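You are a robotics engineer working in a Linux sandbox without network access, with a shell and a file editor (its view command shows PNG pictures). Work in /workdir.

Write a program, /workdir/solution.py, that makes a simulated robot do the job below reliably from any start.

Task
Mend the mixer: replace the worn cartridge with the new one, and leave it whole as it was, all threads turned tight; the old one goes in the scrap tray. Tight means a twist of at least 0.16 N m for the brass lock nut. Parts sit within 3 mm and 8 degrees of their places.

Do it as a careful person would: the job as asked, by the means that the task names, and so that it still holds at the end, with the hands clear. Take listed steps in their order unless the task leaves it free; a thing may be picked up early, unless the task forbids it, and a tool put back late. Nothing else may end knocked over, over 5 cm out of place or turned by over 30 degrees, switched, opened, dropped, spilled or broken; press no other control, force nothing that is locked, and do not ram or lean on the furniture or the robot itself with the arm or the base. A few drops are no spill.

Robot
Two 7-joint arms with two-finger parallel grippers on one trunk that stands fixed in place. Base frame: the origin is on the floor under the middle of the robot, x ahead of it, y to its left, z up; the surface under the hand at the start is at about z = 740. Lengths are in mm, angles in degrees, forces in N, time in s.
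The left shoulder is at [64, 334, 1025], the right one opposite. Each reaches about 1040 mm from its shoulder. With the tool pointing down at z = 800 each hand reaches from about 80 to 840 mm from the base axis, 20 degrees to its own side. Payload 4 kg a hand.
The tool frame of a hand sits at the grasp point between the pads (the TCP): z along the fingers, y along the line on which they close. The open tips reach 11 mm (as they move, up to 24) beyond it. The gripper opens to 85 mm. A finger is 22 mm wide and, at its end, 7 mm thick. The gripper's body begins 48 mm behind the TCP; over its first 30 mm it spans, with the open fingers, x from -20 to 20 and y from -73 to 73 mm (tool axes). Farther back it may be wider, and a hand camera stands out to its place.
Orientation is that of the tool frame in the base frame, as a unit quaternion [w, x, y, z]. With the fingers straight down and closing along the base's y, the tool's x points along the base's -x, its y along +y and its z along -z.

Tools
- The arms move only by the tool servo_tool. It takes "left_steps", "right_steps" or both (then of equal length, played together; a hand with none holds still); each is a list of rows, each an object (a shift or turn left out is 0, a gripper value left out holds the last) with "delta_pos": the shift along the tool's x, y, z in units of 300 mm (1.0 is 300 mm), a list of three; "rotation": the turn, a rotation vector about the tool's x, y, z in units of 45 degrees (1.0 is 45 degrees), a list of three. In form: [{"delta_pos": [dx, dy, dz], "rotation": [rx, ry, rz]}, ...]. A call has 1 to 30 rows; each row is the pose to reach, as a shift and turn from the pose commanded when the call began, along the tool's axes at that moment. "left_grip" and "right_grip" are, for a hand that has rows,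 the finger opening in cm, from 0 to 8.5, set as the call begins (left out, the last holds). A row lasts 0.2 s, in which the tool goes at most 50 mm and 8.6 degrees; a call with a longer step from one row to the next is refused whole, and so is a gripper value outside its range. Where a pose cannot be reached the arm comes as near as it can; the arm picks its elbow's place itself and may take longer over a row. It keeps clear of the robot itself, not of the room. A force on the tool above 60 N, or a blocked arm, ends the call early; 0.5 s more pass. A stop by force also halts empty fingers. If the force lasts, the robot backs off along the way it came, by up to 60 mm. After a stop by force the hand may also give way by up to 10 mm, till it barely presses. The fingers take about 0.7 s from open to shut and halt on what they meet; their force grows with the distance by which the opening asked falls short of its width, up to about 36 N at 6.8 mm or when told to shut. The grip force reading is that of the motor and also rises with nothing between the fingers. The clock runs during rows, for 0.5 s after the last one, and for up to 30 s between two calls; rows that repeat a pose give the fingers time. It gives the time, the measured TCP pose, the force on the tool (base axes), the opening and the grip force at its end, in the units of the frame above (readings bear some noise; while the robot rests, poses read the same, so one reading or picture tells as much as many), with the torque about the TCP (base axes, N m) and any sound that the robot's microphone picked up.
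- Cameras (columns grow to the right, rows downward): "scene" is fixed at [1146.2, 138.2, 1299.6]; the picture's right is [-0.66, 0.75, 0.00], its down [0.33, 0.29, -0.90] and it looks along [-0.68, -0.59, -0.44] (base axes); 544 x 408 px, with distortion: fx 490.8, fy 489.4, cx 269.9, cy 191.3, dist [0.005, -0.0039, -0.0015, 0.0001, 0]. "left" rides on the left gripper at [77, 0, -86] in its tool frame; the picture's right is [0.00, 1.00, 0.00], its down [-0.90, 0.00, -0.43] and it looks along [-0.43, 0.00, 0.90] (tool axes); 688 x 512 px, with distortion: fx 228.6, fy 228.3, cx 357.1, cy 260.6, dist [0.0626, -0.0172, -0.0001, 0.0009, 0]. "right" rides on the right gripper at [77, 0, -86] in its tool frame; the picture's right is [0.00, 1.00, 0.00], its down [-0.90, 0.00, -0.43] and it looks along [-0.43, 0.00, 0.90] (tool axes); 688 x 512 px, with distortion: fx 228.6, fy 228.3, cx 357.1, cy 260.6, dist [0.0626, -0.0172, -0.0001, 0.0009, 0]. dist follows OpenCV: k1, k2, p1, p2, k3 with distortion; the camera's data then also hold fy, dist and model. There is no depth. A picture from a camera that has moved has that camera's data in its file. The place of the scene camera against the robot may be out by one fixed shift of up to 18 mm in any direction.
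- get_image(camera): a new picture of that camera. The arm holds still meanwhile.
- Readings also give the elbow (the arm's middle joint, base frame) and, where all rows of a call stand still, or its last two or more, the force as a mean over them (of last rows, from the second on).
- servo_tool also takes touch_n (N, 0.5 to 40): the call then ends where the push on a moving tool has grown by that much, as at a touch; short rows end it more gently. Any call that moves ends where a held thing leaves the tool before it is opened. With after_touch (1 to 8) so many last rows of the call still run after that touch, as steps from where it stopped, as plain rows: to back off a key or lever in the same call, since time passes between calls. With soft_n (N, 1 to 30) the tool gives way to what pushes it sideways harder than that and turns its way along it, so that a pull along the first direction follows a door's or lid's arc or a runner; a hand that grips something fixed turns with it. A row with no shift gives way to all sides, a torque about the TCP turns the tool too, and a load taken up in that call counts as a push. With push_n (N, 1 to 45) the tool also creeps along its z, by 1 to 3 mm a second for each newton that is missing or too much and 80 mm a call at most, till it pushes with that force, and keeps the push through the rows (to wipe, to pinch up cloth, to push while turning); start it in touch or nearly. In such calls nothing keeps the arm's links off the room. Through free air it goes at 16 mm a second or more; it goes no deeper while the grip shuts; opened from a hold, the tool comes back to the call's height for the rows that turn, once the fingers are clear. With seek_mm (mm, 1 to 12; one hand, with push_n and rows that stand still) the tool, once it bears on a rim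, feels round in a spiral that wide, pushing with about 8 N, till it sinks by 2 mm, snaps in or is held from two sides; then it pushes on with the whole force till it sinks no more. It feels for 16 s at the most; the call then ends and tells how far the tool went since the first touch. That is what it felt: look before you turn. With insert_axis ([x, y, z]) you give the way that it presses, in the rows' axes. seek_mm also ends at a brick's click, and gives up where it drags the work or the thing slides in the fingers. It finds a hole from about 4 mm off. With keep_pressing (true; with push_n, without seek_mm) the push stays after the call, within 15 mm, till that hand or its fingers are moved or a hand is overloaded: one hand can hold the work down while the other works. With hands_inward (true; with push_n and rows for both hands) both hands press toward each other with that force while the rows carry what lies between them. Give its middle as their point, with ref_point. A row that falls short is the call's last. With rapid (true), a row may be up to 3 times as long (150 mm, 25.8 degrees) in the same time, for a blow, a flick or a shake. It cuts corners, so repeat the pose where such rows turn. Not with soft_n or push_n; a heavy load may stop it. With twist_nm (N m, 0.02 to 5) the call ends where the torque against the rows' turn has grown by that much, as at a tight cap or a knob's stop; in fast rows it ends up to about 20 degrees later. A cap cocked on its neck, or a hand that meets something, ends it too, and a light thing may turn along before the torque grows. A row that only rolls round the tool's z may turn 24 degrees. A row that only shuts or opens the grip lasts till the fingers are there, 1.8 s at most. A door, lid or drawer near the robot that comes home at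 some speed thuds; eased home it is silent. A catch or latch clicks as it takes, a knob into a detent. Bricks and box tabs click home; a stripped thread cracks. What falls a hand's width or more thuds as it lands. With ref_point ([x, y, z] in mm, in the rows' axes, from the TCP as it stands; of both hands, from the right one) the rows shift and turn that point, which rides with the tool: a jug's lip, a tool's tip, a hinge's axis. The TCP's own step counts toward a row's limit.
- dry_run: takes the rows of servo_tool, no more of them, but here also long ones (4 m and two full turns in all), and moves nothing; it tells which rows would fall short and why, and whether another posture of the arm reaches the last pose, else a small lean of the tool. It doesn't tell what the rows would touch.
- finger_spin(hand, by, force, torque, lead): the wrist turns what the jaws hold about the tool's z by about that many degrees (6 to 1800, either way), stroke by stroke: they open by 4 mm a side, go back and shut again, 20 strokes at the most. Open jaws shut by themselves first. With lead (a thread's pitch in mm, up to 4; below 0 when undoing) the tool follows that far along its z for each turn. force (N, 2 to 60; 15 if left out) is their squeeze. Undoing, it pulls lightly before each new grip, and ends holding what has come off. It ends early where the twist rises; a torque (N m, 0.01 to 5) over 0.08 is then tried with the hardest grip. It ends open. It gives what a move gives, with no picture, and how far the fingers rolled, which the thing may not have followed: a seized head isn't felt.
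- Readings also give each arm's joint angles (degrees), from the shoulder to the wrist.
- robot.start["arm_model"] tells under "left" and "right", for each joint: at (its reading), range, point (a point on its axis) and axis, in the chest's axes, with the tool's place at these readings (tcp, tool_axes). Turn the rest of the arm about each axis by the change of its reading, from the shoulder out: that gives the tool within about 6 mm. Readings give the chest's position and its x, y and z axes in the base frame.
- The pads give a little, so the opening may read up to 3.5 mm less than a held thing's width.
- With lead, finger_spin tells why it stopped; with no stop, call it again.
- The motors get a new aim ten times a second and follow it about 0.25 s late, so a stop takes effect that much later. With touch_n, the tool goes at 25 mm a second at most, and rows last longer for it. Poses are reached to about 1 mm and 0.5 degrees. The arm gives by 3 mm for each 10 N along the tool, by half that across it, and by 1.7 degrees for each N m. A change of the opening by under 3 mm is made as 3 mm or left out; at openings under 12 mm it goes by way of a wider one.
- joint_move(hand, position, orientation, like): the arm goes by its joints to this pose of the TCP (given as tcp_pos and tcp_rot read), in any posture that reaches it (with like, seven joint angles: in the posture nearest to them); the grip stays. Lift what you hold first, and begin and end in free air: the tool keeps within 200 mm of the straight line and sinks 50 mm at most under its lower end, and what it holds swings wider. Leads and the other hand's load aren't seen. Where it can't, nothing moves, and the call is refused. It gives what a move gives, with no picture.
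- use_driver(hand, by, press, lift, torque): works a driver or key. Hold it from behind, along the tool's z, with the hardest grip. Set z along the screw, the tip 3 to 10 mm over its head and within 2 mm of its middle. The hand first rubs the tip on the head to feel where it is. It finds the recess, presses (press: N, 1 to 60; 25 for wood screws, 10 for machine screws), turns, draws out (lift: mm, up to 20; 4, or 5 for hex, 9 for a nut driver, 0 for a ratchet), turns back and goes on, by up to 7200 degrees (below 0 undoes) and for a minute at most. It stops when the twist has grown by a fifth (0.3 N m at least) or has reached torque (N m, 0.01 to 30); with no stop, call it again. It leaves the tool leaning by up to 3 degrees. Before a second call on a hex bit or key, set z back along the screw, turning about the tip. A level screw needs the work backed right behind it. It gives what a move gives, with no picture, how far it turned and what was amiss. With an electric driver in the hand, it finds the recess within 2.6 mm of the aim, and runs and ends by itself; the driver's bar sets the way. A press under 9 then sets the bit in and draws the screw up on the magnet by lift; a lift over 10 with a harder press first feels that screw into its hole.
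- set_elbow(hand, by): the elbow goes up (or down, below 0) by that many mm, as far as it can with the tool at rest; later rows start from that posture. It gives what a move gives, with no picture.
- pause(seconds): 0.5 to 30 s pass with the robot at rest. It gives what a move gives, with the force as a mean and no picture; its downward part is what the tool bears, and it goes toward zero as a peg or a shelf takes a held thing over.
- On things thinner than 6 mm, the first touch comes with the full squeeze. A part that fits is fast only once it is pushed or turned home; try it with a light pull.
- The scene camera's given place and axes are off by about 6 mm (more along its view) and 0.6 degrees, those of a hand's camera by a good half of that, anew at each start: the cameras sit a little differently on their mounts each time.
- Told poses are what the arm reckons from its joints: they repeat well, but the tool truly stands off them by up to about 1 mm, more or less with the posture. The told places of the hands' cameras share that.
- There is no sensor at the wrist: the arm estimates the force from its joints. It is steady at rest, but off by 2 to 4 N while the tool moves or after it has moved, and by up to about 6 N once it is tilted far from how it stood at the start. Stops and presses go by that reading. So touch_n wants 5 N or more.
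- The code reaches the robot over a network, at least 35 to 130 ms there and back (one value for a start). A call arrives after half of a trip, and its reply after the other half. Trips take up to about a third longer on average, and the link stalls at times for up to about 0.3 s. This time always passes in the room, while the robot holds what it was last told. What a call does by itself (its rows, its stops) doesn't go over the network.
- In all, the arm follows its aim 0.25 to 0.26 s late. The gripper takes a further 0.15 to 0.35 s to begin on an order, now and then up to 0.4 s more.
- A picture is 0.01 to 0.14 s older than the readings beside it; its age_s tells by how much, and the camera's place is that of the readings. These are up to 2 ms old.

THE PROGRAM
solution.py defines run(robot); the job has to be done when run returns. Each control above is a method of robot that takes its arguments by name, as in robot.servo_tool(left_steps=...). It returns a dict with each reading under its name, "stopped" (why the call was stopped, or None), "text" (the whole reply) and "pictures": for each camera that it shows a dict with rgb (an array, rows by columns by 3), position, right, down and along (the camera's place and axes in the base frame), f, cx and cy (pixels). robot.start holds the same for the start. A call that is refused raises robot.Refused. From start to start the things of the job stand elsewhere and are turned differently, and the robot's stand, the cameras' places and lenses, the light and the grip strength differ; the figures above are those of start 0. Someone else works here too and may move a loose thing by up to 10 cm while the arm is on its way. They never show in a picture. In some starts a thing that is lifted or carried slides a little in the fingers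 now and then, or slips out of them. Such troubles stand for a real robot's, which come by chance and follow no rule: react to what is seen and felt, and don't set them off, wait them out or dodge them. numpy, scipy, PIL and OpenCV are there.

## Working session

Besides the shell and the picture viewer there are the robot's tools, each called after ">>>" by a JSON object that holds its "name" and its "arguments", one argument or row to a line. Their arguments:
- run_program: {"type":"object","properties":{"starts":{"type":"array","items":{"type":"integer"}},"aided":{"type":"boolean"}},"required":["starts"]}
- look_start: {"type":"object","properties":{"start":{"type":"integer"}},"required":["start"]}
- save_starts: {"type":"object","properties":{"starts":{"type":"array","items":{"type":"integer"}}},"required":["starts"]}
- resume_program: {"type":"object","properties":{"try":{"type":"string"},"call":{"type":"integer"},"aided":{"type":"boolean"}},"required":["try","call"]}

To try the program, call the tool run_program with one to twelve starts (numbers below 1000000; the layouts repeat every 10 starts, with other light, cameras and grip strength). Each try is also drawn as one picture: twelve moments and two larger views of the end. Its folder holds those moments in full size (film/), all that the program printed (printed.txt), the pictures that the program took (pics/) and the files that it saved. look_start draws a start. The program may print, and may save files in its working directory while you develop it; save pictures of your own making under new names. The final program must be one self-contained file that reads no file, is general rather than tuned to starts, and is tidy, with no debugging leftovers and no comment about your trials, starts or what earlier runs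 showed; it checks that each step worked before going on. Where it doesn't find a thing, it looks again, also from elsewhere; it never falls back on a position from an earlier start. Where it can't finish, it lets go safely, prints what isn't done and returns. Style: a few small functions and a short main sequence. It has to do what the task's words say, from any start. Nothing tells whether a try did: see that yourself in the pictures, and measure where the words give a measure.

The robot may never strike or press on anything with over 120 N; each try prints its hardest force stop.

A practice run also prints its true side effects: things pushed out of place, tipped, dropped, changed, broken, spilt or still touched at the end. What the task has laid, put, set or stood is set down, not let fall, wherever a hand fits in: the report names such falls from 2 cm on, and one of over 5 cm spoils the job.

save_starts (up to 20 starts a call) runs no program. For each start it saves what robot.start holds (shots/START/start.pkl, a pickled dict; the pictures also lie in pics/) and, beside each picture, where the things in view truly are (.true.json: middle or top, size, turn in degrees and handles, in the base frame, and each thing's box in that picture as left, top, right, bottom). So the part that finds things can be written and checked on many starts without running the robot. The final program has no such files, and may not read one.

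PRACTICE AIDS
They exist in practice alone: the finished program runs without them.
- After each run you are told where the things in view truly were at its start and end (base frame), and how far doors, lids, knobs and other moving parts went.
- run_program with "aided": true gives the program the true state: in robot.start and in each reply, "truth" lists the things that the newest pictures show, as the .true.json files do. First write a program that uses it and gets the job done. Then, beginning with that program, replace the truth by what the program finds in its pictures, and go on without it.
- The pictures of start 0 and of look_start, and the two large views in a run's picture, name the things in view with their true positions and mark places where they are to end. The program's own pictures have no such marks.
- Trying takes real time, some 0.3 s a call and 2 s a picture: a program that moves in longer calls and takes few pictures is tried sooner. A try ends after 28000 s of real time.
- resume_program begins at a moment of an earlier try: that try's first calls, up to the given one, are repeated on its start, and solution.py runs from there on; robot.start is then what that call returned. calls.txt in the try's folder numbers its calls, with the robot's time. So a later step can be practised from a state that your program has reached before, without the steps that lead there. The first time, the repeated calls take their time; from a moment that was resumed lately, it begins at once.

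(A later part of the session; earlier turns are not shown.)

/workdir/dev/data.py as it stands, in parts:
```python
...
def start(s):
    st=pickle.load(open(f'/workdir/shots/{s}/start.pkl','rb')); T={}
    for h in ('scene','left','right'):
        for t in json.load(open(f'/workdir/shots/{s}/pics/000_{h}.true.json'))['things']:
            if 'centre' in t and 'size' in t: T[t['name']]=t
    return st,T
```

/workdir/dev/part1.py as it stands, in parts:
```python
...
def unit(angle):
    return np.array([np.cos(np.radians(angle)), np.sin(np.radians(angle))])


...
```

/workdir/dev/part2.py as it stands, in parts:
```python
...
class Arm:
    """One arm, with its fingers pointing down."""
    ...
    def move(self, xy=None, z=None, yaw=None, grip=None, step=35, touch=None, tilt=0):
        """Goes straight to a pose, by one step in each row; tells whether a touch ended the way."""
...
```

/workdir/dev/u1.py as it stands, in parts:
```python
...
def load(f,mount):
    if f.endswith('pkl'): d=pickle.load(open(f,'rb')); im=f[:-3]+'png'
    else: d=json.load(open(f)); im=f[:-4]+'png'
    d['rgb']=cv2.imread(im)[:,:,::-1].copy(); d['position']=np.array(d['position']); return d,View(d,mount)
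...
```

View /workdir/runs/053_start134/film.png

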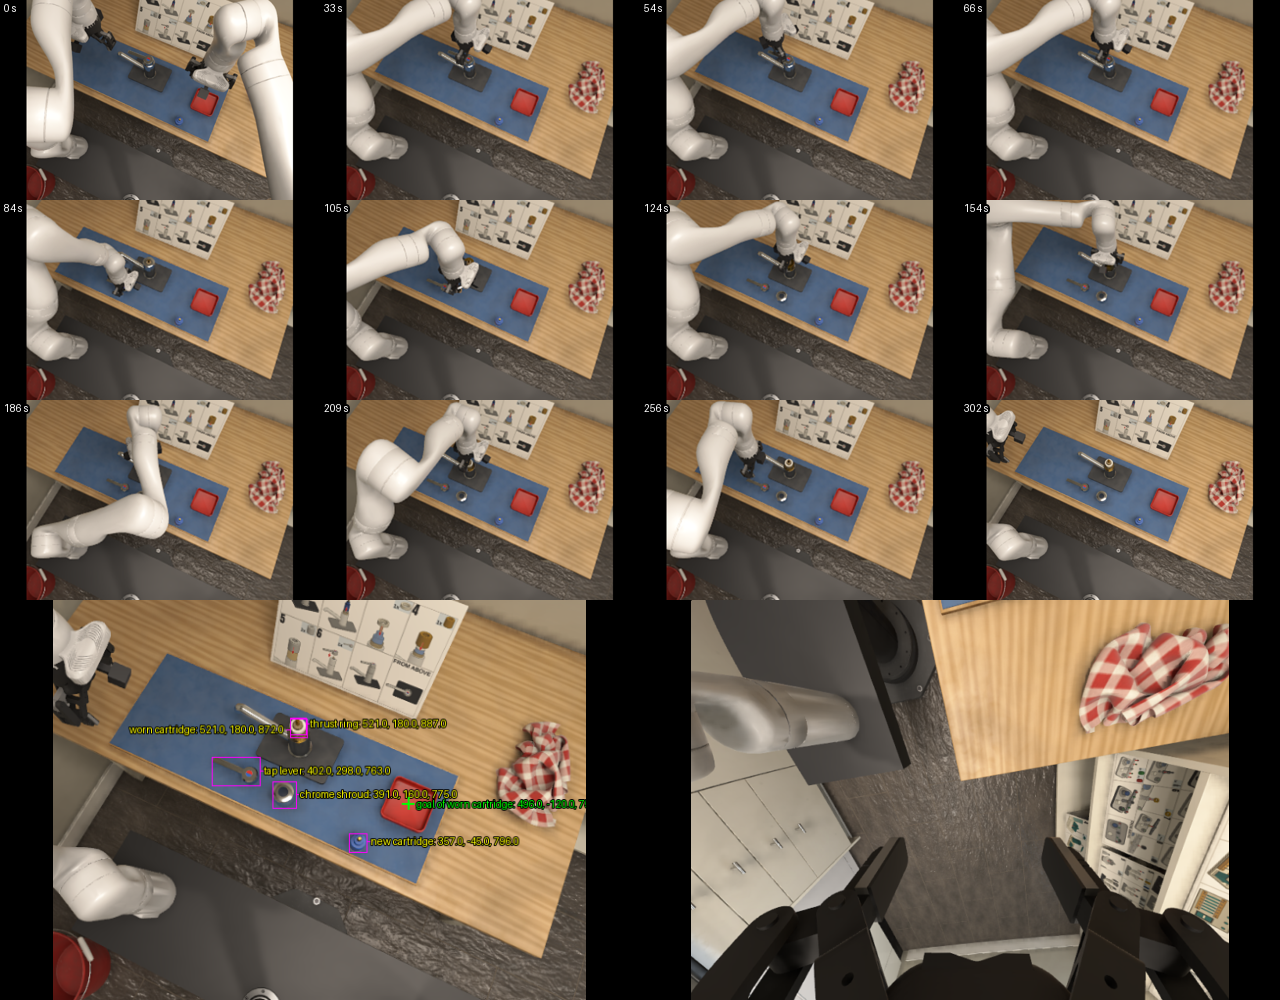

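View /workdir/runs/053_start135/film.png

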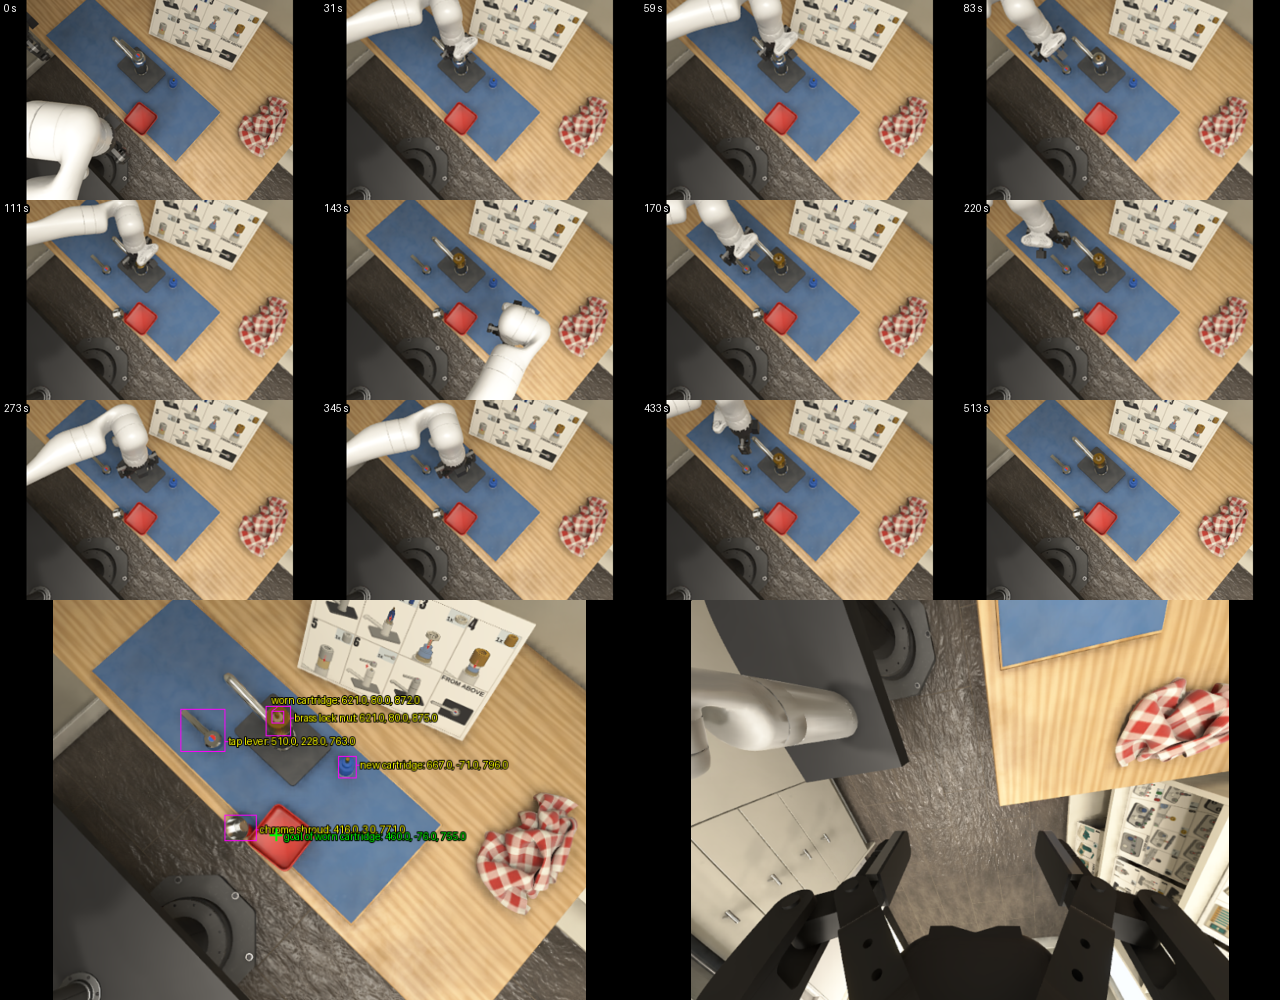

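```bash
cd /workdir/runs; ls 053_start135 053_start135/pics | head -150; head -c 600 053_start135/calls.txt; sed -n 25,60p 053_start135/calls.txt | cut -c1-220
```

```text
053_start135:
calls.txt
film
film.png
pics
printed.txt
solution.py

053_start135/pics:
000_left.json
000_left.png
000_right.json
000_right.png
000_scene.json
000_scene.png
006_left.json
006_left.png
009_left.json
009_left.png
015_left.json
015_left.png
019_left.json
019_left.png
021_left.json
021_left.png
024_left.json
024_left.png
026_left.json
026_left.png
030_left.json
030_left.png
031_left.json
031_left.png
034_left.json
034_left.png
035_left.json
035_left.png
049_left.json
049_left.png
053_left.json
053_left.png
067_left.json
067_left.png
076_left.json
076_left.png
083_right.json
083_right.png
089_right.json
089_right.png
094_right.json
094_right.png
098_right.json
098_right.png
103_left.json
103_left.png
109_left.json
109_left.png
112_left.json
112_left.png
116_left.json
116_left.png
118_left.json
118_left.png
122_left.json
122_left.png
125_left.json
125_left.png
131_left.json
131_left.png
136_left.json
136_left.png
140_left.json
140_left.png
146_left.json
146_left.png
149_left.json
149_left.png
152_left.json
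152_left.png
156_left.json
156_left.png
161_left.json
161_left.png
165_left.json
165_left.png
169_left.json
169_left.png
174_right.json
174_right.png
179_left.json
179_left.png
182_left.json
182_left.png
186_left.json
186_left.png
189_left.json
189_left.png
192_left.json
192_left.png
196_left.json
196_left.png
199_left.json
199_left.png
203_left.json
203_left.png
207_left.json
207_left.png
209_left.json
209_left.png
212_left.json
212_left.png
214_left.json
214_left.png
218_left.json
218_left.png
220_left.json
220_left.png
224_left.json
224_left.png
228_left.json
228_left.png
231_left.json
231_left.png
234_right.json
234_right.png
239_left.json
239_left.png
243_left.json
243_left.png
247_left.json
247_left.png
251_left.json
251_left.png
254_left.json
254_left.png
257_left.json
257_left.png
1 7.4 s joint_move
2 10.6 s joint_move
3 18.3 s servo_tool
4 18.4 s get_image
5 26.1 s servo_tool
6 26.2 s get_image
7 28.6 s servo_tool
8 31.1 s servo_tool
9 32.2 s servo_tool
10 34.2 s servo_tool
11 34.3 s get_image
12 40.0 s servo_tool
13 41.1 s servo_tool
14 41.2 s get_image
15 43.1 s servo_tool
16 43.2 s get_image
17 47.2 s servo_tool
18 47.3 s get_image
19 51.3 s servo_tool
20 51.4 s get_image
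21 53.3 s servo_tool
22 55.3 s servo_tool
23 55.4 s get_image
24 57.0 s get_image
25 59.0 s servo_tool
26 59.1 s get_image
27 60.6 s get_image
28 62.6 s servo_tool
29 64.8 s servo_tool
30 66.9 s se25 59.0 s servo_tool
26 59.1 s get_image
27 60.6 s get_image
28 62.6 s servo_tool
29 64.8 s servo_tool
30 66.9 s servo_tool
31 68.9 s servo_tool
32 70.9 s servo_tool
33 72.7 s servo_tool
34 75.4 s servo_tool
35 76.6 s servo_tool
36 77.8 s servo_tool
37 78.8 s servo_tool
38 78.9 s get_image
39 83.0 s servo_tool
40 84.8 s servo_tool
41 84.9 s get_image
42 87.5 s servo_tool
43 91.0 s servo_tool
44 92.9 s servo_tool
45 95.5 s servo_tool
46 97.3 s servo_tool
47 98.9 s servo_tool
48 100.5 s servo_tool
49 102.5 s servo_tool
50 103.7 s servo_tool
51 105.3 s servo_tool
52 105.4 s get_image
53 107.8 s servo_tool
54 111.4 s servo_tool
55 113.5 s servo_tool
56 114.9 s servo_tool
57 116.2 s servo_tool
58 119.5 s servo_tool
59 119.5 s get_image
60 126.1 s servo_tool
```

```bash
cd /workdir/runs; for r in $(ls -d 0*); do f=$r/printed.txt; [ -f $f ] || continue; if grep -q "not in the fingers" $f && ! grep -q INJECT $f; then echo "## $r: $(tail -n 3 $f | grep -v '^ *$' | tail -1 | cut -c1-80)"; grep -B2 "not in the fingers" $f | grep -v "^--" | cut -c1-230; fi; done | head -150
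```

```text
## 020_start27: [659.0] rest<switch l [ 342.7  455.5 1109.8] yaw 100.0 F [ 0.  -1.  -0.1] open 8
[290.5] grasp<pick l [587.7 -59.3 818.4] yaw 90.9 F [ 0.4 -0.1 -0.2] open 34.9 J [ 42  60  16  52 -14  70  60] {'left_grip': 0.0}  
[291.7] pick<take l [587.8 -59.5 847.8] yaw 90.9 F [ 1.  -0.8  0.5] open 23.6 J [ 42  58  16  50 -14  74  60]  STOP row 4 (left hand): the held thing left the tool; the commanded pose is now the measured one 
Trying again: the new cartridge is not in the fingers.
## 020_start28: [588.1] rest<switch l [ 336.2  453.7 1109.6] yaw 100.1 F [-0.5 -0.3 -0.8] open 8
[63.1] grasp<lift_off l [720.7 182.5 928.8] yaw 90.0 F [-0.5 -3.  -0.3] open 42.0 J [  8  61 -21  30  18  91  72] {'left_grip': 0.0}  
[64.6] lift_off<take l [720.  181.2 978.7] yaw 90.0 F [-0.1 -0.7  0. ] open 31.2 J [ 10  62 -21  18  18 101  74]  STOP row 6 (left hand): the held thing left the tool; the commanded pose is now the measured one 
Trying again: the lever is not in the fingers.
[217.9] unscrew<lift_off l [720.9 182.5 911.3] yaw -44.8 F [ 0.  -1.  -2.2] open 47.5 J [  24   63   51   34  -44   93 -134] {'touch_n': 8}  
[219.9] lift_off<take l [720.6 182.5 977.1] yaw -44.7 F [ 0.7 -1.9  2. ] open 3.1 J [  20   62   50   21  -44  103 -139]  STOP row 7 (left hand): the held thing left the tool; the commanded pose is now the measured one 
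Trying again: the lock nut is not in the fingers.
[241.8] grasp<restart_stroke l [721.5 181.1 893.8] yaw 19.3 F [ 1.2 -3.4 -0.6] open 46.8 J [  7  61 -21  36  18  84 142] {'left_grip': 0.0}  
[248.0] roll<unscrew l [726.3 167.3 898.7] yaw -45.0 F [ 2.7 -6.7 -2.3] open 0.0 J [  25   64   47   35  -42   90 -135]  STOP row 13 (left hand): the held thing left the tool; the commanded pose is now the measured one 
Trying again: the lock nut is not in the fingers.
[288.8] grasp<restart_stroke l [704.1 195.1 894.3] yaw 19.9 F [ 0.3 -3.1  0.6] open 47.5 J [ -3  64 -52  44  45  87 130] {'left_grip': 0.0}  
[291.9] roll<unscrew l [713.2 185.2 905.5] yaw 150.9 F [-0.1 -1.9  0.3] open 0.0 J [14 55  5 44 -5 79 19]  STOP row 6 (left hand): the held thing left the tool; the commanded pose is now the measured one 
Trying again: the lock nut is not in the fingers.
[326.2] grasp<restart_stroke l [673.8 202.2 894.7] yaw 19.8 F [-2.4  2.2 -0.2] open 47.5 J [ -8  62 -61  54  51  85 124] {'left_grip': 0.0}  
[330.2] roll<unscrew l [688.4 202.5 903.1] yaw -145.1 F [ 8.9 -0.4 -3.9] open 0.0 J [ 22  51  24  56 -19  74 -36]  STOP row 9 (left hand): the held thing left the tool; the commanded pose is now the measured one 
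Trying again: the lock nut is not in the fingers.
## 024_start22: [583.1] rest<switch l [ 336.8  454.5 1110.4] yaw 100.0 F [-1.2 -2.  -1.9] T -0.2
[181.3] unscrew<lift_off l [521.5 180.8 909.1] yaw -50.3 F [-0.7 -1.4 -2.8] T -0.26 open 47.7 J [  59   53   80   92  -53   81 -103] {'touch_n': 8}  
[182.7] lift_off<take l [520.9 181.  956.3] yaw -50.3 F [-1.5 -1.4 -2.3] T 0.05 open 37.1 J [  60   49   83   88  -49   85 -105]  STOP row 5 (left hand): the held thing left the tool; the commanded pose is now the measured one 
Trying again: the lock nut is not in the fingers.
[278.4] lift_off<take l [521.1 180.9 978.2] yaw 90.4 F [-0.1  0.1 -1.6] T -0.03 open 34.7 J [ 36  28  29  85 -14  70  84]   
[280.4] travel<hover l [504.4 -64.2 977. ] yaw 102.7 F [-0.9 -0.2  0.8] T 0.08 open 4.0 J [ 53  44  27  57 -18  83  46]  STOP row 8 (left hand): the held thing left the tool; the commanded pose is now the measured one ['heard: thu
Trying again: the worn cartridge is not in the fingers.
## 024_start23: [619.2] rest<switch r [ 339.9 -455.9 1110. ] yaw -99.8 F [ 0.6  0.4 -1.6] T -0.1
[187.9] unscrew<lift_off r [571.5  29.9 909.5] yaw 3.3 F [-0.4  0.8 -1.3] T -0.28 open 47.3 J [ 14  62 -63  54  52  88 123] {'touch_n': 8}  
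[189.9] lift_off<take r [571.3  30.1 978.7] yaw 3.3 F [ 1.1  1.5 -1.8] T -0.05 open 30.5 J [ 17  58 -63  45  50  96 127]  STOP row 8 (right hand): the held thing left the tool; the commanded pose is now the measured one 
Trying again: the lock nut is not in the fingers.
[370.1] pick<take r [ 461.2 -130.7  818.6] yaw 90.4 F [ 0.4  1.5 -3.5] T -0.15 open 46.8 J [  19   36  -11  104   10   41 -125]   
[372.1] rise<travel r [ 461.2 -130.1  977.9] yaw 90.4 F [0.6 2.8 0.2] T -0.27 open 36.5 J [  17   23  -14   91    6   67 -121]  STOP row 6 (right hand): the held thing left the tool; the commanded pose is now the measured one ['he
Trying again: the lock nut is not in the fingers.
## 025_start33: [591.0] rest<switch r [ 338.6 -454.9 1110.1] yaw -100.0 F [ 1.6  0.5 -0.4] T -0.
[294.9] grasp<pick r [ 576.7 -143.2  817.6] yaw 90.5 F [-0.7  1.  -0.1] T -0.05 open 34.9 J [   9   48  -20   82   18   54 -122] {'right_grip': 0.0}  
[296.2] pick<take r [ 577.  -143.7  848.1] yaw 90.4 F [-1.3  0.7 -0.4] T -0.25 open 20.4 J [   8   45  -20   80   16   58 -121]  STOP row 4 (right hand): the held thing left the tool; the commanded pose is now the measured one 
Trying again: the new cartridge is not in the fingers.
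[307.9] pick<take r [ 576.7 -143.1  847.7] yaw 90.4 F [-0.8  0.7 -1.4] T -0.24 open 34.9 J [   9   45  -19   80   16   58 -121]   
[309.3] rise<travel r [ 576.6 -143.2  977.6] yaw 90.4 F [-1.3  0.  -0.5] T -0.06 open 0.0 J [   9   38  -21   68   13   76 -118]  STOP row 5 (right hand): the held thing left the tool; the commanded pose is now the measured one ['
Trying again: the new cartridge is not in the fingers.
## 025_start39: [590.0] rest<switch r [ 339.4 -455.6 1109.7] yaw -100.1 F [1.7 0.  0. ] T 0.03 o
      . free_spot shroud [ 512.4 -587.4  750.7   45.3    0. ] 
[120.1] travel<set_down r [ 511.8 -587.3  977.3] yaw 45.3 F [-1.  -1.3  0.9] T -0.10 open 17.9 J [ -2  38  51  77 -29  79 -82]  STOP row 10 (right hand): the held thing left the tool; the commanded pose is now the measured one ['h
Trying again: the shroud is not in the fingers.
## 025_start42: [343.0] rest<switch l [ 344.8  446.1 1110. ] yaw 100.3 F [ 0.4 -2.1  1.3] T 0.07
[245.5] lift_off<take l [521.1 180.  977.8] yaw 90.8 F [-0.1 -1.4  1.1] T -0.02 open 34.8 J [ 38  29  32  85 -16  71  85]   
[248.1] travel<hover l [ 492.1 -109.7  976.3] yaw 105.1 F [ 0.1 -1.2  1.9] T 0.11 open 0.0 J [ 58  48  34  50 -24  88  42]  STOP row 10 (left hand): the held thing left the tool; the commanded pose is now the measured one ['heard:
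Trying again: the worn cartridge is not in the fingers.
[284.3] pick<take l [498.6   9.7 817.3] yaw -89.5 F [ 0.  -2.1  2.2] T 0.17 open 58.0 J [ 69  61  68  85 -58  73 -85] {'touch_n': 10}  
[285.9] grasp<pick l [498.7   9.7 817.6] yaw -89.5 F [ 0.2 -1.8  2.1] T 0.17 open 0.0 J [ 69  61  68  85 -58  73 -85] {'left_grip': 0.0}  
Trying again: the worn cartridge is not in the fingers.
[296.6] pick<take l [499.5  15.3 817.4] yaw -89.7 F [ 0.  -1.4  1.7] T 0.20 open 57.6 J [ 69  61  68  86 -58  73 -84] {'touch_n': 10}  
[298.6] grasp<pick l [499.4  15.4 817.3] yaw -89.7 F [-0.2 -1.4  1.6] T 0.20 open 0.0 J [ 69  61  68  86 -58  73 -84] {'left_grip': 0.0}  
Trying again: the worn cartridge is not in the fingers.
[309.4] pick<take l [499.    9.8 816.3] yaw -89.4 F [-0.4 -0.6  0.6] T 0.32 open 58.0 J [ 69  61  68  85 -58  73 -86] {'touch_n': 10}  
[311.2] grasp<pick l [499.    9.7 816.7] yaw -89.4 F [-0.5 -0.8  0.5] T 0.31 open 0.0 J [ 69  61  68  85 -58  73 -86] {'left_grip': 0.0}  
Trying again: the worn cartridge is not in the fingers.
[321.3] pick<take l [500.3  12.7 817.6] yaw -89.4 F [-2.1 -0.6  0.3] T 0.24 open 57.6 J [ 69  61  68  85 -58  73 -85] {'touch_n': 10}  
[323.1] grasp<pick l [500.3  12.5 817.9] yaw -89.6 F [-2.3 -0.1  0.3] T 0.24 open 0.0 J [ 69  61  68  85 -58  73 -85] {'left_grip': 0.0}  
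Trying again: the worn cartridge is not in the fingers.
[333.2] pick<take l [499.    9.  817.1] yaw -89.6 F [-0.2 -1.   2.4] T 0.24 open 55.6 J [ 69  61  68  85 -58  73 -85] {'touch_n': 10}  
[334.9] grasp<pick l [499.1   8.9 817.4] yaw -89.6 F [-0.4 -1.2  2. ] T 0.25 open 0.0 J [ 69  61  68  85 -58  73 -85] {'left_grip': 0.0}  
Stopped: the worn cartridge is not in the fingers. Not done: scrap worn cartridge, put_on new cartridge, put_on thrust ring, put_on lock nut, put_on shroud, put_on lever
## 035_start66: [612.9] rest<switch r [ 340.1 -455.2 1109.8] yaw -100.2 F [ 0.3 -0.8 -0.3] T -0.
=== [541] step 7 after call 101: scrap worn cartridge
[542.4] rise<travel r [ 677.4 -164.6  946.8] yaw -134.5 F [ 0.9 -0.1  0.6] T -0.01 open 0.0 J [  4  54 -34  45  27  86  18]  STOP row 4 (right hand): the held thing left the tool; the commanded pose is now the measured one 
Trying again: the worn cartridge is not in the fingers.
## 036_start63: [528.5] rest<switch r [ 338.4 -455.  1108.7] yaw -100.0 F [-1.2  0.1  0. ] T 0.0
=== [442] step 7 after call 60: scrap worn cartridge
[443.6] rise<travel r [ 425.  -315.   962.6] yaw -89.6 F [-0.8 -0.4 -0.2] T 0.13 open 4.2 J [-18  15 -24 107   7  59  81]  STOP row 4 (right hand): the held thing left the tool; the commanded pose is now the measured one 
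Trying again: the worn cartridge is not in the fingers.
## 038_start74: [367.1] rest<switch l [ 338.3  455.2 1110.6] yaw 99.7 F [ 1.   1.  -1.1] T 0.08 
[257.4] lift<pick l [442.6 224.1 788.9] yaw 30.4 F [ 0.1  1.4 -1.4] T 0.02 open 55.6 J [ 25  35  14 116 -16  31 150]   
[259.0] grasp<lift l [442.8 223.7 789.7] yaw 30.5 F [-2.1  1.3  4.5] T 0.12 open 6.3 J [ 25  35  14 115 -16  32 149] {'left_grip': 0.0}  
Trying again: the thrust ring is not in the fingers.
[345.3] lift<pick l [444.7 240.9 790.8] yaw 120.1 F [ 0.4  1.8 -1. ] T 0.07 open 56.0 J [ 32  36  27 116 -28  34  73]   
[346.6] grasp<lift l [444.7 240.9 790.9] yaw 120.1 F [ 0.4  1.7 -1.1] T 0.07 open 0.0 J [ 32  36  27 116 -28  34  73] {'left_grip': 0.0}  
Trying again: the thrust ring is not in the fingers.
## 040_start111: The mixer is mended.
Trying again: the lock nut is not in the fingers.
Trying again: the lock nut is not in the fingers.
## 040_start112: The mixer is mended.
Trying again: the new cartridge is not in the fingers.
## 040_start113: The mixer is mended.
Trying again: the lock nut is not in the fingers.
## 045_start120: Not done: put_on lever.
Trying again: the lever is not in the fingers.
## 045_start122: The mixer is mended.
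Trying again: the shroud is not in the fingers.
Trying again: the lever is not in the fingers.
## 045_start124: Not done: put_on lever.
Trying again: the lever is not in the fingers.
## 046_start27: SAMPLE stuck the lock nut is not in the fingers
[223.3] unscrew<lift_off l [622.4  82.9 909.3] yaw -56.2 F [ 0.6 -0.6 -1. ] T -0.40 open 47.6 J [  47   57   62   60  -48   86 -121] {'touch_n': 8}  
[224.8] lift_off<run l [622.2  83.4 957.2] yaw -56.2 F [-0.1 -1.4 -0.7] T -0.29 open 35.5 J [  46   54   62   55  -46   91 -124]  STOP row 5 (left hand): the held thing left the tool; the commanded pose is now the measured one 
SAMPLE stuck the lock nut is not in the fingers
## 048_start23: [381.5] rest<switch r [ 339.8 -455.  1110.2] yaw -100.0 F [-0.2  1.5  1. ] T -0.
[117.7] grasp<lift r [474.  130.5 777.3] yaw -45.1 F [-1.2  1.   0.2] T 0.05 open 41.3 J [ 37  60 -25  64  24  61  72] {'right_grip': 0.0}  
[118.9] lift<pick r [473.8 130.8 807.4] yaw -45.2 F [-1.   2.3  0.6] T -0.22 open 30.5 J [ 37  58 -25  63  24  64  73]  STOP row 4 (right hand): the held thing left the tool; the commanded pose is now the measured one 
Trying again: the lever is not in the fingers.
      . tipping_spot [ 445.1 -112.9  751.1  -80. ] r 445 tw 250 room 20 (2.5s)
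[160.6] rise<travel r [475.6 129.8 903.1] yaw -49.4 F [-0.1 -0.3 -0.4] T 0.05 open 0.0 J [ 38  52 -25  57  20  76  72]  STOP row 3 (right hand): the held thing left the tool; the commanded pose is now the measured one 
Trying again: the lever is not in the fingers.
[246.9] grasp<tip_over r [ 444.9 -113.2  777. ] yaw -80.0 tilt 52 F [-1.7  1.2  0.8] T -0.15 open 41.3 J [-40  76 -60 109  18  29  89] {'right_grip': 0.0}  
[248.0] swing_over<tip_over r [ 444.2 -113.8  876.7] yaw -80.1 tilt 52 F [-1.9  1.2  0. ] T -0.26 open 0.5 J [-42  66 -69 109  12  37  84]  STOP row 4 (right hand): the held thing left the tool; the commanded pose is now the measu
Trying again: the lever is not in the fingers.
## 053_start134: Not done: put_on lever.
Trying again: the lock nut is not in the fingers.
## 053_start135: Not done: put_on lever.
Trying again: the shroud is not in the fingers.
## 053_start139: The mixer is mended.
Trying again: the lock nut is not in the fingers.
```

```bash
cd /workdir/runs; cat ../dev/mont.py; sed -n 42,60p 053_start135/calls.txt; echo; sed -n 56,90p 053_start134/calls.txt; ls 053_start134/pics | grep png | tr '\n' ' '; ls 053_start134/film
```

```text
import sys,cv2,numpy as np
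# mont.py out cols scale [x0,y0,x1,y1|-] files
out,cols,sc,crop=sys.argv[1],int(sys.argv[2]),float(sys.argv[3]),sys.argv[4]
ims=[]
for f in sys.argv[5:]:
    im=cv2.imread(f)
    if crop!='-':
        x0,y0,x1,y1=map(int,crop.split(',')); im=im[y0:y1,x0:x1]
    im=cv2.resize(im,None,fx=sc,fy=sc,interpolation=cv2.INTER_CUBIC if sc>1 else cv2.INTER_AREA)
    cv2.putText(im,'/'.join(f.split('/')[-2:])[:-4],(4,14),0,0.45,(0,255,255),1)
    ims.append(im)
H=max(i.shape[0] for i in ims);W=max(i.shape[1] for i in ims)
o=np.zeros((H*((len(ims)+cols-1)//cols),W*cols,3),np.uint8)
for k,i in enumerate(ims): o[k//cols*H:k//cols*H+i.shape[0],k%cols*W:k%cols*W+i.shape[1]]=i
cv2.imwrite(out,o)
42 87.5 s servo_tool
43 91.0 s servo_tool
44 92.9 s servo_tool
45 95.5 s servo_tool
46 97.3 s servo_tool
47 98.9 s servo_tool
48 100.5 s servo_tool
49 102.5 s servo_tool
50 103.7 s servo_tool
51 105.3 s servo_tool
52 105.4 s get_image
53 107.8 s servo_tool
54 111.4 s servo_tool
55 113.5 s servo_tool
56 114.9 s servo_tool
57 116.2 s servo_tool
58 119.5 s servo_tool
59 119.5 s get_image
60 126.1 s servo_tool

56 118.3 s get_image
57 120.9 s servo_tool
58 124.5 s servo_tool
59 126.4 s servo_tool
60 127.6 s servo_tool
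61 129.1 s servo_tool
62 130.8 s servo_tool
63 136.1 s servo_tool
64 137.3 s servo_tool
65 142.0 s servo_tool
66 143.9 s servo_tool
67 148.6 s servo_tool
68 149.8 s servo_tool
69 154.4 s servo_tool
70 156.3 s servo_tool
71 161.0 s servo_tool
72 162.6 s servo_tool
73 167.3 s servo_tool
74 169.2 s servo_tool
75 173.8 s servo_tool
76 175.0 s servo_tool
77 179.6 s servo_tool
78 181.5 s servo_tool
79 186.2 s servo_tool
80 188.0 s servo_tool
81 190.2 s servo_tool
82 192.0 s servo_tool
83 193.8 s servo_tool
84 198.8 s servo_tool
85 200.1 s servo_tool
86 200.2 s get_image
87 202.9 s servo_tool
88 206.1 s servo_tool
89 208.0 s servo_tool
90 209.4 s servo_tool
000_left.png 000_right.png 000_scene.png 007_left.png 010_left.png 016_left.png 020_left.png 022_left.png 025_left.png 027_left.png 031_left.png 032_left.png 035_left.png 036_left.png 050_left.png 054_left.png 068_left.png 072_left.png 110_left.png 118_left.png 120_left.png 123_left.png 126_left.png 132_left.png 136_left.png 141_left.png 143_left.png 146_left.png 149_left.png 151_left.png 154_left.png 00_0s.png
01_33s.png
02_54s.png
03_66s.png
04_84s.png
05_105s.png
06_124s.png
07_154s.png
08_186s.png
09_209s.png
10_256s.png
11_302s.png
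```

```bash
cd /workdir/runs; for r in $(ls -d 0*); do f=$r/printed.txt; [ -f $f ] || continue; if grep -q "was not found on the board" $f; then p=$(grep -o "the [a-z ]* was not found on the board" $f | head -1); n=$(echo $p | sed 's/the \(.*\) was not.*/\1/'); echo "## $r: $p | $(grep "TRUE.*$n" $f | tail -1 | cut -c1-120)"; fi; done; cd ..; python dev/mont.py pics/tables.png 4 0.6 - $(for i in 0 1 2 3 4 5 6 7 8 9; do ls runs/053_start13$i/pics/000_scene.png; done)
```

```text
## 031_start64: the worn cartridge was not found on the board |         TRUE worn cartridge [530.0, -152.0, 781.0] yaw -127.0 tilt 78 [748.0, 815.0]
## 037_start68: the new cartridge was not found on the board |         TRUE new cartridge [695.0, -16.0, 769.0] yaw 163.0 tilt 90 [744.0, 793.0]
## 040_start110: the shroud was not found on the board | 
## 045_start120: the lever was not found on the board | 
## 045_start124: the lever was not found on the board | 
## 051_start21: the thrust ring was not found on the board |         TRUE thrust ring [1083.0, 570.0, 757.0] yaw -144.0 tilt 90 [735.0, 779.0]
## 051_start22: the lever was not found on the board |         TRUE tap lever [523.0, 261.0, 849.0] yaw 93.0 tilt 156 [812.0, 886.0]
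## 051_start26: the lock nut was not found on the board |         TRUE brass lock nut [295.0, -224.0, 21.0] yaw -161.0 tilt 180 [0.0, 42.0]
## 051_start27: the shroud was not found on the board |         TRUE chrome shroud [110.0, 38.0, 166.0] yaw -63.0 tilt 90 [129.0, 203.0]
## 052_start20: the shroud was not found on the board |         TRUE chrome shroud [-27.0, 575.0, 24.0] yaw -112.0 tilt 0 [0.0, 48.0]
## 053_start134: the lock nut was not found on the board | 
## 053_start135: the shroud was not found on the board | 
```

View /workdir/pics/tables.png

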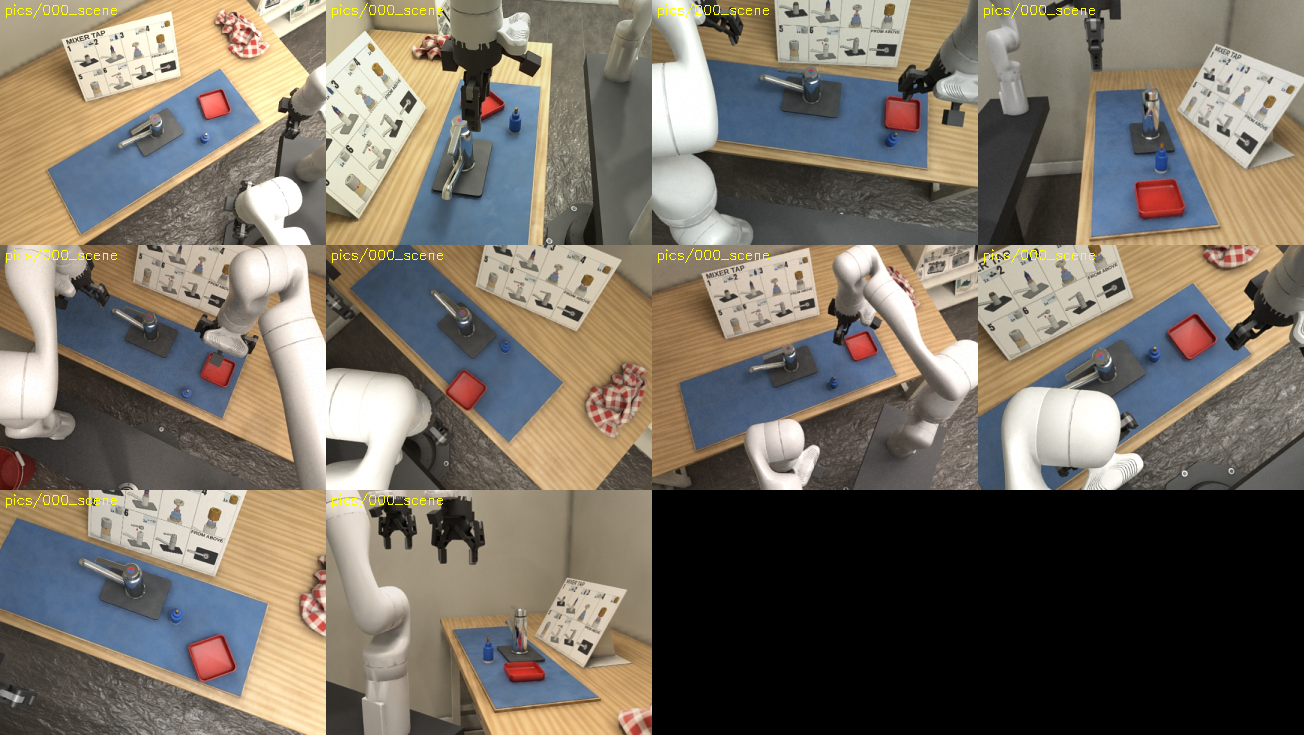

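```bash
cd /workdir; python dev/mont.py pics/m135.png 3 0.65 - $(for i in 067_left 076_left 083_right 089_right 094_right 103_left; do echo runs/053_start135/pics/$i.png; done); cat runs/053_start135/pics/076_left.json
```

```text
{"position": [649.9, 112.8, 1084.4], "right": [0.0011, -1.0, 0.0015], "down": [-0.9029, -0.0004, 0.4299], "along": [-0.4299, -0.0018, -0.9029], "f": 228.6, "cx": 357.1, "cy": 260.6, "fy": 228.3, "dist": [0.0626, -0.0172, -0.0001, 0.0009, 0], "model": "radial", "age_s": 0.04}
```

View /workdir/pics/m135.png

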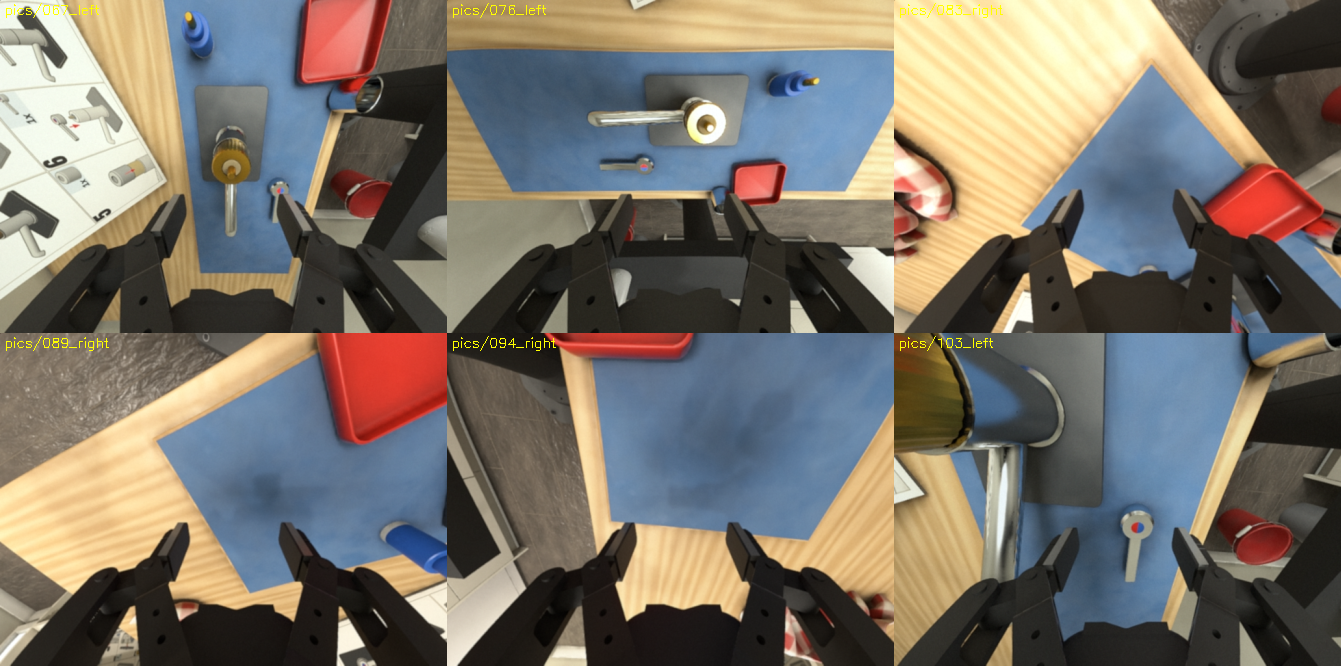

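```bash
cd /workdir; sed -n 28,90p runs/053_start132/calls.txt | awk '{printf "%s:%s%s ", $1, $2, ($4=="get_image"?"I":"")}'; echo; sed -n 1,4p runs/052_start29/printed.txt | cut -c1-200; sed -n 179,247p runs/052_start29/printed.txt | grep "^\[" | cut -c1-110; grep -m1 blue_patch runs/052_start29/printed.txt
```

```text
28:69.0 29:71.0 30:72.8 31:74.8 32:76.9 33:78.6 34:81.2 35:82.4 36:83.6 37:85.1 38:85.1I 39:89.8 40:91.5 41:91.6I 42:94.1 43:97.7 44:99.5 45:102.1 46:104.0 47:105.8 48:108.4 49:109.6 50:111.0 51:111.9 52:112.0I 53:114.9 54:116.5 55:116.5I 56:119.2 57:122.8 58:124.7 59:125.9 60:127.5 61:129.4 62:134.6 63:136.0 64:140.6 65:142.5 66:147.1 67:148.3 68:153.0 69:154.9 70:159.5 71:160.7 72:165.3 73:167.2 74:171.8 75:173.0 76:177.6 77:179.5 78:184.2 79:185.9 80:188.1 81:190.1 82:191.9 83:194.4 84:195.6 85:196.8 86:197.8 87:197.9I 88:201.0 89:205.9 90:207.1 
        TRUE new cartridge [549.0, -288.0, 796.0] yaw -134.0 tilt 0 [751.0, 842.0]
        TRUE tap lever [699.0, -320.0, 913.0] yaw -135.0 tilt 3 [897.0, 928.0]
        TRUE chrome shroud [672.0, -347.0, 877.0] yaw -135.0 tilt 0 [853.0, 901.0]
        TRUE scrap tray [501.0, -448.0, 763.0] yaw -139.0 tilt 0 [751.0, 776.0]
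[203.3] rise<travel r [ 632.3 -207.4  977.5] yaw -64.9 F [ 0.3 -0.8 -2.1] T -0.12 open 64.8 J [  0  44 -26  58
[209.0] travel<view_tap r [ 659.2 -299.1  977.8] yaw 131.5 F [ 1.1  0.8 -1.1] T 0.08 open 72.8 J [  7  43  10 
[211.9] travel<view_tap r [ 672.9 -347.7  978.3] yaw 45.5 F [ 0.3 -1.3 -3.3] T -0.06 open 72.8 J [   9   47   
[211.9] look v020_view_tap_lift_off
[214.6] lift_off<lift_off r [ 672.1 -347.6  958.6] yaw 45.5 F [1.3 0.7 0.6] T 0.02 open 72.8 J [  10   47   28
[218.2] lift_off<lift_off r [ 672.3 -346.8  892.7] yaw 45.5 F [ 0.4 -1.3 -1.8] T 0.06 open 72.8 J [  10   50  
[220.1] grasp<lift_off r [ 672.3 -347.3  893.4] yaw 45.5 F [ 1.4 -0.7 -1. ] T 0.10 open 52.8 J [  10   50   28
[222.7] lift_off<lift_off r [ 672.6 -347.5  978.1] yaw 45.6 F [ 0.5 -1.4 -2. ] T 0.06 open 52.8 J [   9   47  
[225.6] travel<set_down r [ 511.4 -587.4  978.2] yaw 45.1 F [ 1.7 -1.2 -2.4] T 0.00 open 52.8 J [-12  33  31  
[227.3] travel<set_down r [ 512.6 -587.5  821.2] yaw 45.2 F [ 0.8 -0.9 -2.2] T 0.16 open 52.8 J [-14  44  27  
[229.9] feel<new r [ 512.7 -587.5  791.2] yaw 45.0 F [ 0.7 -0.9  0.4] T -0.05 open 52.8 J [-14  47  26  90 -25
[231.1] release<set_down r [ 512.7 -587.5  791.2] yaw 45.0 F [ 1.1 -0.9 -0.5] T -0.05 open 73.6 J [-14  47  26
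[232.4] set_down<park r [ 512.5 -587.5  844.3] yaw 45.0 F [ 0.7 -0.5 -0.9] T 0.09 open 73.6 J [-13  42  28  88
[233.4] travel<hover r [ 512.5 -587.5  844.1] yaw 45.6 F [-1.9  0.2 -1.3] T 0.07 open 73.6 J [-13  42  28  88 
[233.4] look v021_inspect_locate
[236.9] rise<travel r [ 511.7 -586.5  978.1] yaw 45.6 F [-1.  -1.4 -1. ] T 0.01 open 73.6 J [-12  33  31  77 -
[239.5] travel<view_tap r [ 671.1 -346.4  977. ] yaw 45.6 F [ 1.5 -0.9 -2.3] T -0.12 open 67.5 J [  10   47   
[240.4] travel<view_tap r [ 672.  -346.7  977. ] yaw 45.6 F [ 1.9 -0.6 -1.1] T -0.04 open 67.5 J [  10   47   
[240.4] look v022_view_tap_lift_off
[243.0] lift_off<lift_off r [ 671.6 -346.9  958.2] yaw 45.6 F [ 0.3 -0.9 -0.9] T 0.03 open 67.5 J [  10   47  
[246.6] lift_off<lift_off r [ 671.7 -347.   891.9] yaw 45.6 F [ 0.4 -0.8 -1.3] T 0.06 open 67.5 J [  11   50  
[248.4] grasp<lift_off r [ 671.9 -347.6  892.5] yaw 45.5 F [ 2.1 -0.6 -0.7] T 0.09 open 47.7 J [  11   50   28
[249.6] release<turn_nut r [ 671.8 -347.4  891.8] yaw 45.5 F [-0.1 -0.6 -2.3] T 0.10 open 57.9 J [  11   50   
[250.4] roll<turn_nut r [ 672.  -347.3  891.8] yaw 30.9 F [-0.4 -1.3 -2.2] T -0.08 open 57.9 J [  15   52   39
[252.3] grasp<turn_nut r [ 671.8 -347.8  892.4] yaw 30.7 F [ 0.1 -1.3 -1.3] T 0.01 open 47.2 J [  15   52   39
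[257.6] roll<turn_nut r [ 671.3 -347.1  893.9] yaw -33.2 F [ 0.6  0.5 -2.5] T 0.03 open 46.7 J [-25  64 -68  5
[258.8] release<turn_nut r [ 671.3 -347.1  894. ] yaw -33.2 F [ 0.9  0.3 -2.5] T 0.06 open 58.4 J [-25  64 -68
[263.7] roll<turn_nut r [ 672.3 -347.4  894.3] yaw 30.4 F [ 2.  -1.3 -2.3] T 0.12 open 58.4 J [  23   59   64 
[265.5] grasp<turn_nut r [ 671.5 -348.1  893.4] yaw 30.7 F [ 1.9 -3.3 -3.4] T 0.08 open 47.2 J [  23   59   64
[270.6] roll<turn_nut r [ 671.4 -346.9  894.8] yaw -33.1 F [ 2.5 -0.8 -0.6] T 0.05 open 47.2 J [-24  61 -62  5
[271.8] release<turn_nut r [ 671.4 -346.9  894.8] yaw -33.1 F [ 2.7 -2.2 -0.7] T 0.04 open 58.4 J [-24  61 -62
[277.0] roll<turn_nut r [ 671.8 -346.7  895.3] yaw 30.7 F [ 0.6 -0.2 -2. ] T 0.00 open 58.4 J [  23   59   64 
[278.6] grasp<turn_nut r [ 671.9 -347.4  895.4] yaw 30.9 F [ 1.6 -0.5 -1.9] T 0.00 open 47.2 J [  23   59   64
[284.1] roll<turn_nut r [ 671.8 -347.3  896.8] yaw -33.2 F [-0.1 -1.7 -2.1] T -0.02 open 47.2 J [-24  61 -62  
[285.2] release<turn_nut r [ 671.8 -347.4  896.8] yaw -33.2 F [-0.1 -1.6 -2.1] T 0.02 open 57.6 J [-24  61 -62
[290.2] roll<turn_nut r [ 671.6 -346.9  897.7] yaw 30.6 F [ 0.6  0.2 -2. ] T 0.01 open 57.6 J [  23   58   64 
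[291.9] grasp<turn_nut r [ 671.6 -347.8  897.2] yaw 30.7 F [ 1.6 -0.9 -2.6] T 0.12 open 47.7 J [  23   58   63
[296.9] roll<turn_nut r [ 671.5 -347.2  898.4] yaw -33.1 F [ 0.3 -1.3 -2.1] T 0.13 open 47.7 J [-24  61 -62  5
[298.1] release<turn_nut r [ 671.5 -347.2  898.5] yaw -33.1 F [ 1.1 -1.3 -2.3] T 0.09 open 57.9 J [-24  61 -62
[303.1] roll<turn_nut r [ 671.6 -347.2  898.6] yaw 30.6 F [ 0.7 -0.4 -2.2] T 0.00 open 57.9 J [  23   58   62 
[304.7] grasp<turn_nut r [ 671.9 -347.6  898.3] yaw 30.6 F [ 0.  -1.4 -0.6] T 0.05 open 47.7 J [  22   58   62
[309.7] roll<turn_nut r [ 671.5 -347.2  899.7] yaw -33.4 F [ 0.3 -1.5 -2.8] T 0.00 open 47.7 J [-25  63 -67  5
[311.4] unscrew<lift_off r [ 671.4 -347.9  910. ] yaw -33.5 F [ 0.5  1.3 -4.1] T -0.13 open 47.7 J [-25  62 -6
[313.6] lift_off<lift_off r [ 671.7 -347.2  978.2] yaw -33.5 F [ 0.8  1.2 -5.5] T 0.02 open 47.7 J [-22  58 -6
[314.9] lift_off<take r [ 664.9 -354.2  977.9] yaw -33.5 F [ 0.5  0.3 -1.8] T 0.02 open 47.7 J [-23  57 -67  5
[316.2] lift_off<take r [ 612.7 -401.5  977.8] yaw -33.4 F [ 0.8 -1.9 -3.1] T 0.08 open 54.7 J [-36  54 -71  6
      . blue_patch ((659.666015625, -296.8896789550781), (835.2105712890625, 285.92706298828125), 45.379432678222656) 
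```

```bash
cd /workdir; cat > dev/dropdir.py <<'E'


import time, pickle, os
def run(robot):
    robot.start.setdefault('arm_model', pickle.load(open('/workdir/shots/0/start.pkl', 'rb'))['arm_model'])
    rng = np.random.default_rng(time.time_ns())
    arm = Arm(robot, 'left'); w = arm.opening
    th, s = rng.choice([180, 270, 100]), rng.uniform(0, 45)
    arm.move(arm.aim[:2] + s * unit(th)); arm.move(arm.aim[:2] + 70 * unit(th), grip=w + 7)
    robot.pause(seconds=6)
    r = robot.get_image(camera='scene')
    print('DROP', round(w), th, round(s))
E
cat dev/part1.py dev/part2.py dev/dropdir.py > solution.py
```

```text
(no output)
```

>>> {"name": "resume_program", "arguments": {
  "try": "053_start132",
  "call": 47
}}

```text
start 132: the program ran to its end; ended at 115 s after 4 calls; force stops 0; side effects: none; picture: runs/054_start132/film.png
truly, at the start (base frame, mm): new cartridge middle [397.0, -87.0, 796.0], turned -63.0 degrees; tap lever middle [521.0, 218.0, 913.0], turned -90.0 degrees; chrome shroud middle [521.0, 180.0, 877.0], turned -90.0 degrees; scrap tray top [496.0, -120.0, 755.0], turned 90.0 degrees; mixer tap body middle [521.0, 217.0, 809.0], turned -90.0 degrees; scrap tray middle [496.0, -120.0, 763.0], turned -90.0 degrees; blue work board middle [476.0, 210.0, 745.0], turned -90.0 degrees
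truly, at the end (base frame, mm): new cartridge middle [397.0, -87.0, 796.0], turned -63.0 degrees; tap lever middle [401.0, 298.0, 763.0], turned -90.0 degrees; chrome shroud middle [389.0, 135.0, 775.0], turned -82.0 degrees; scrap tray top [496.0, -120.0, 755.0], turned 90.0 degrees; blue work board middle [476.0, 210.0, 745.0], turned -90.0 degrees; mixer tap body middle [521.0, 217.0, 809.0], turned -90.0 degrees; scrap tray middle [496.0, -120.0, 763.0], turned -90.0 degrees; mixer leaflet middle [760.0, 119.0, 873.0], turned -85.0 degrees
DROP 53 270 10
```

>>> {"name": "resume_program", "arguments": {
  "try": "053_start132",
  "call": 47
}}

```text
start 132: the program ran to its end; ended at 115 s after 4 calls; force stops 0; side effects: none; picture: runs/055_start132/film.png
truly, at the start (base frame, mm): new cartridge middle [397.0, -87.0, 796.0], turned -63.0 degrees; tap lever middle [521.0, 218.0, 913.0], turned -90.0 degrees; chrome shroud middle [521.0, 180.0, 877.0], turned -90.0 degrees; scrap tray top [496.0, -120.0, 755.0], turned 90.0 degrees; mixer tap body middle [521.0, 217.0, 809.0], turned -90.0 degrees; scrap tray middle [496.0, -120.0, 763.0], turned -90.0 degrees; blue work board middle [476.0, 210.0, 745.0], turned -90.0 degrees
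truly, at the end (base frame, mm): new cartridge middle [397.0, -87.0, 796.0], turned -63.0 degrees; tap lever middle [401.0, 298.0, 763.0], turned -90.0 degrees; brass lock nut middle [521.0, 180.0, 875.0], turned -90.0 degrees; chrome shroud middle [384.0, 191.0, 775.0], turned -90.0 degrees; worn cartridge middle [521.0, 180.0, 872.0], turned -90.0 degrees; scrap tray top [496.0, -120.0, 755.0], turned 90.0 degrees; blue work board middle [476.0, 210.0, 745.0], turned -90.0 degrees; mixer tap body middle [521.0, 217.0, 809.0], turned -90.0 degrees; scrap tray middle [496.0, -120.0, 763.0], turned -90.0 degrees; mixer leaflet middle [760.0, 119.0, 873.0], turned -85.0 degrees
DROP 53 100 20
```

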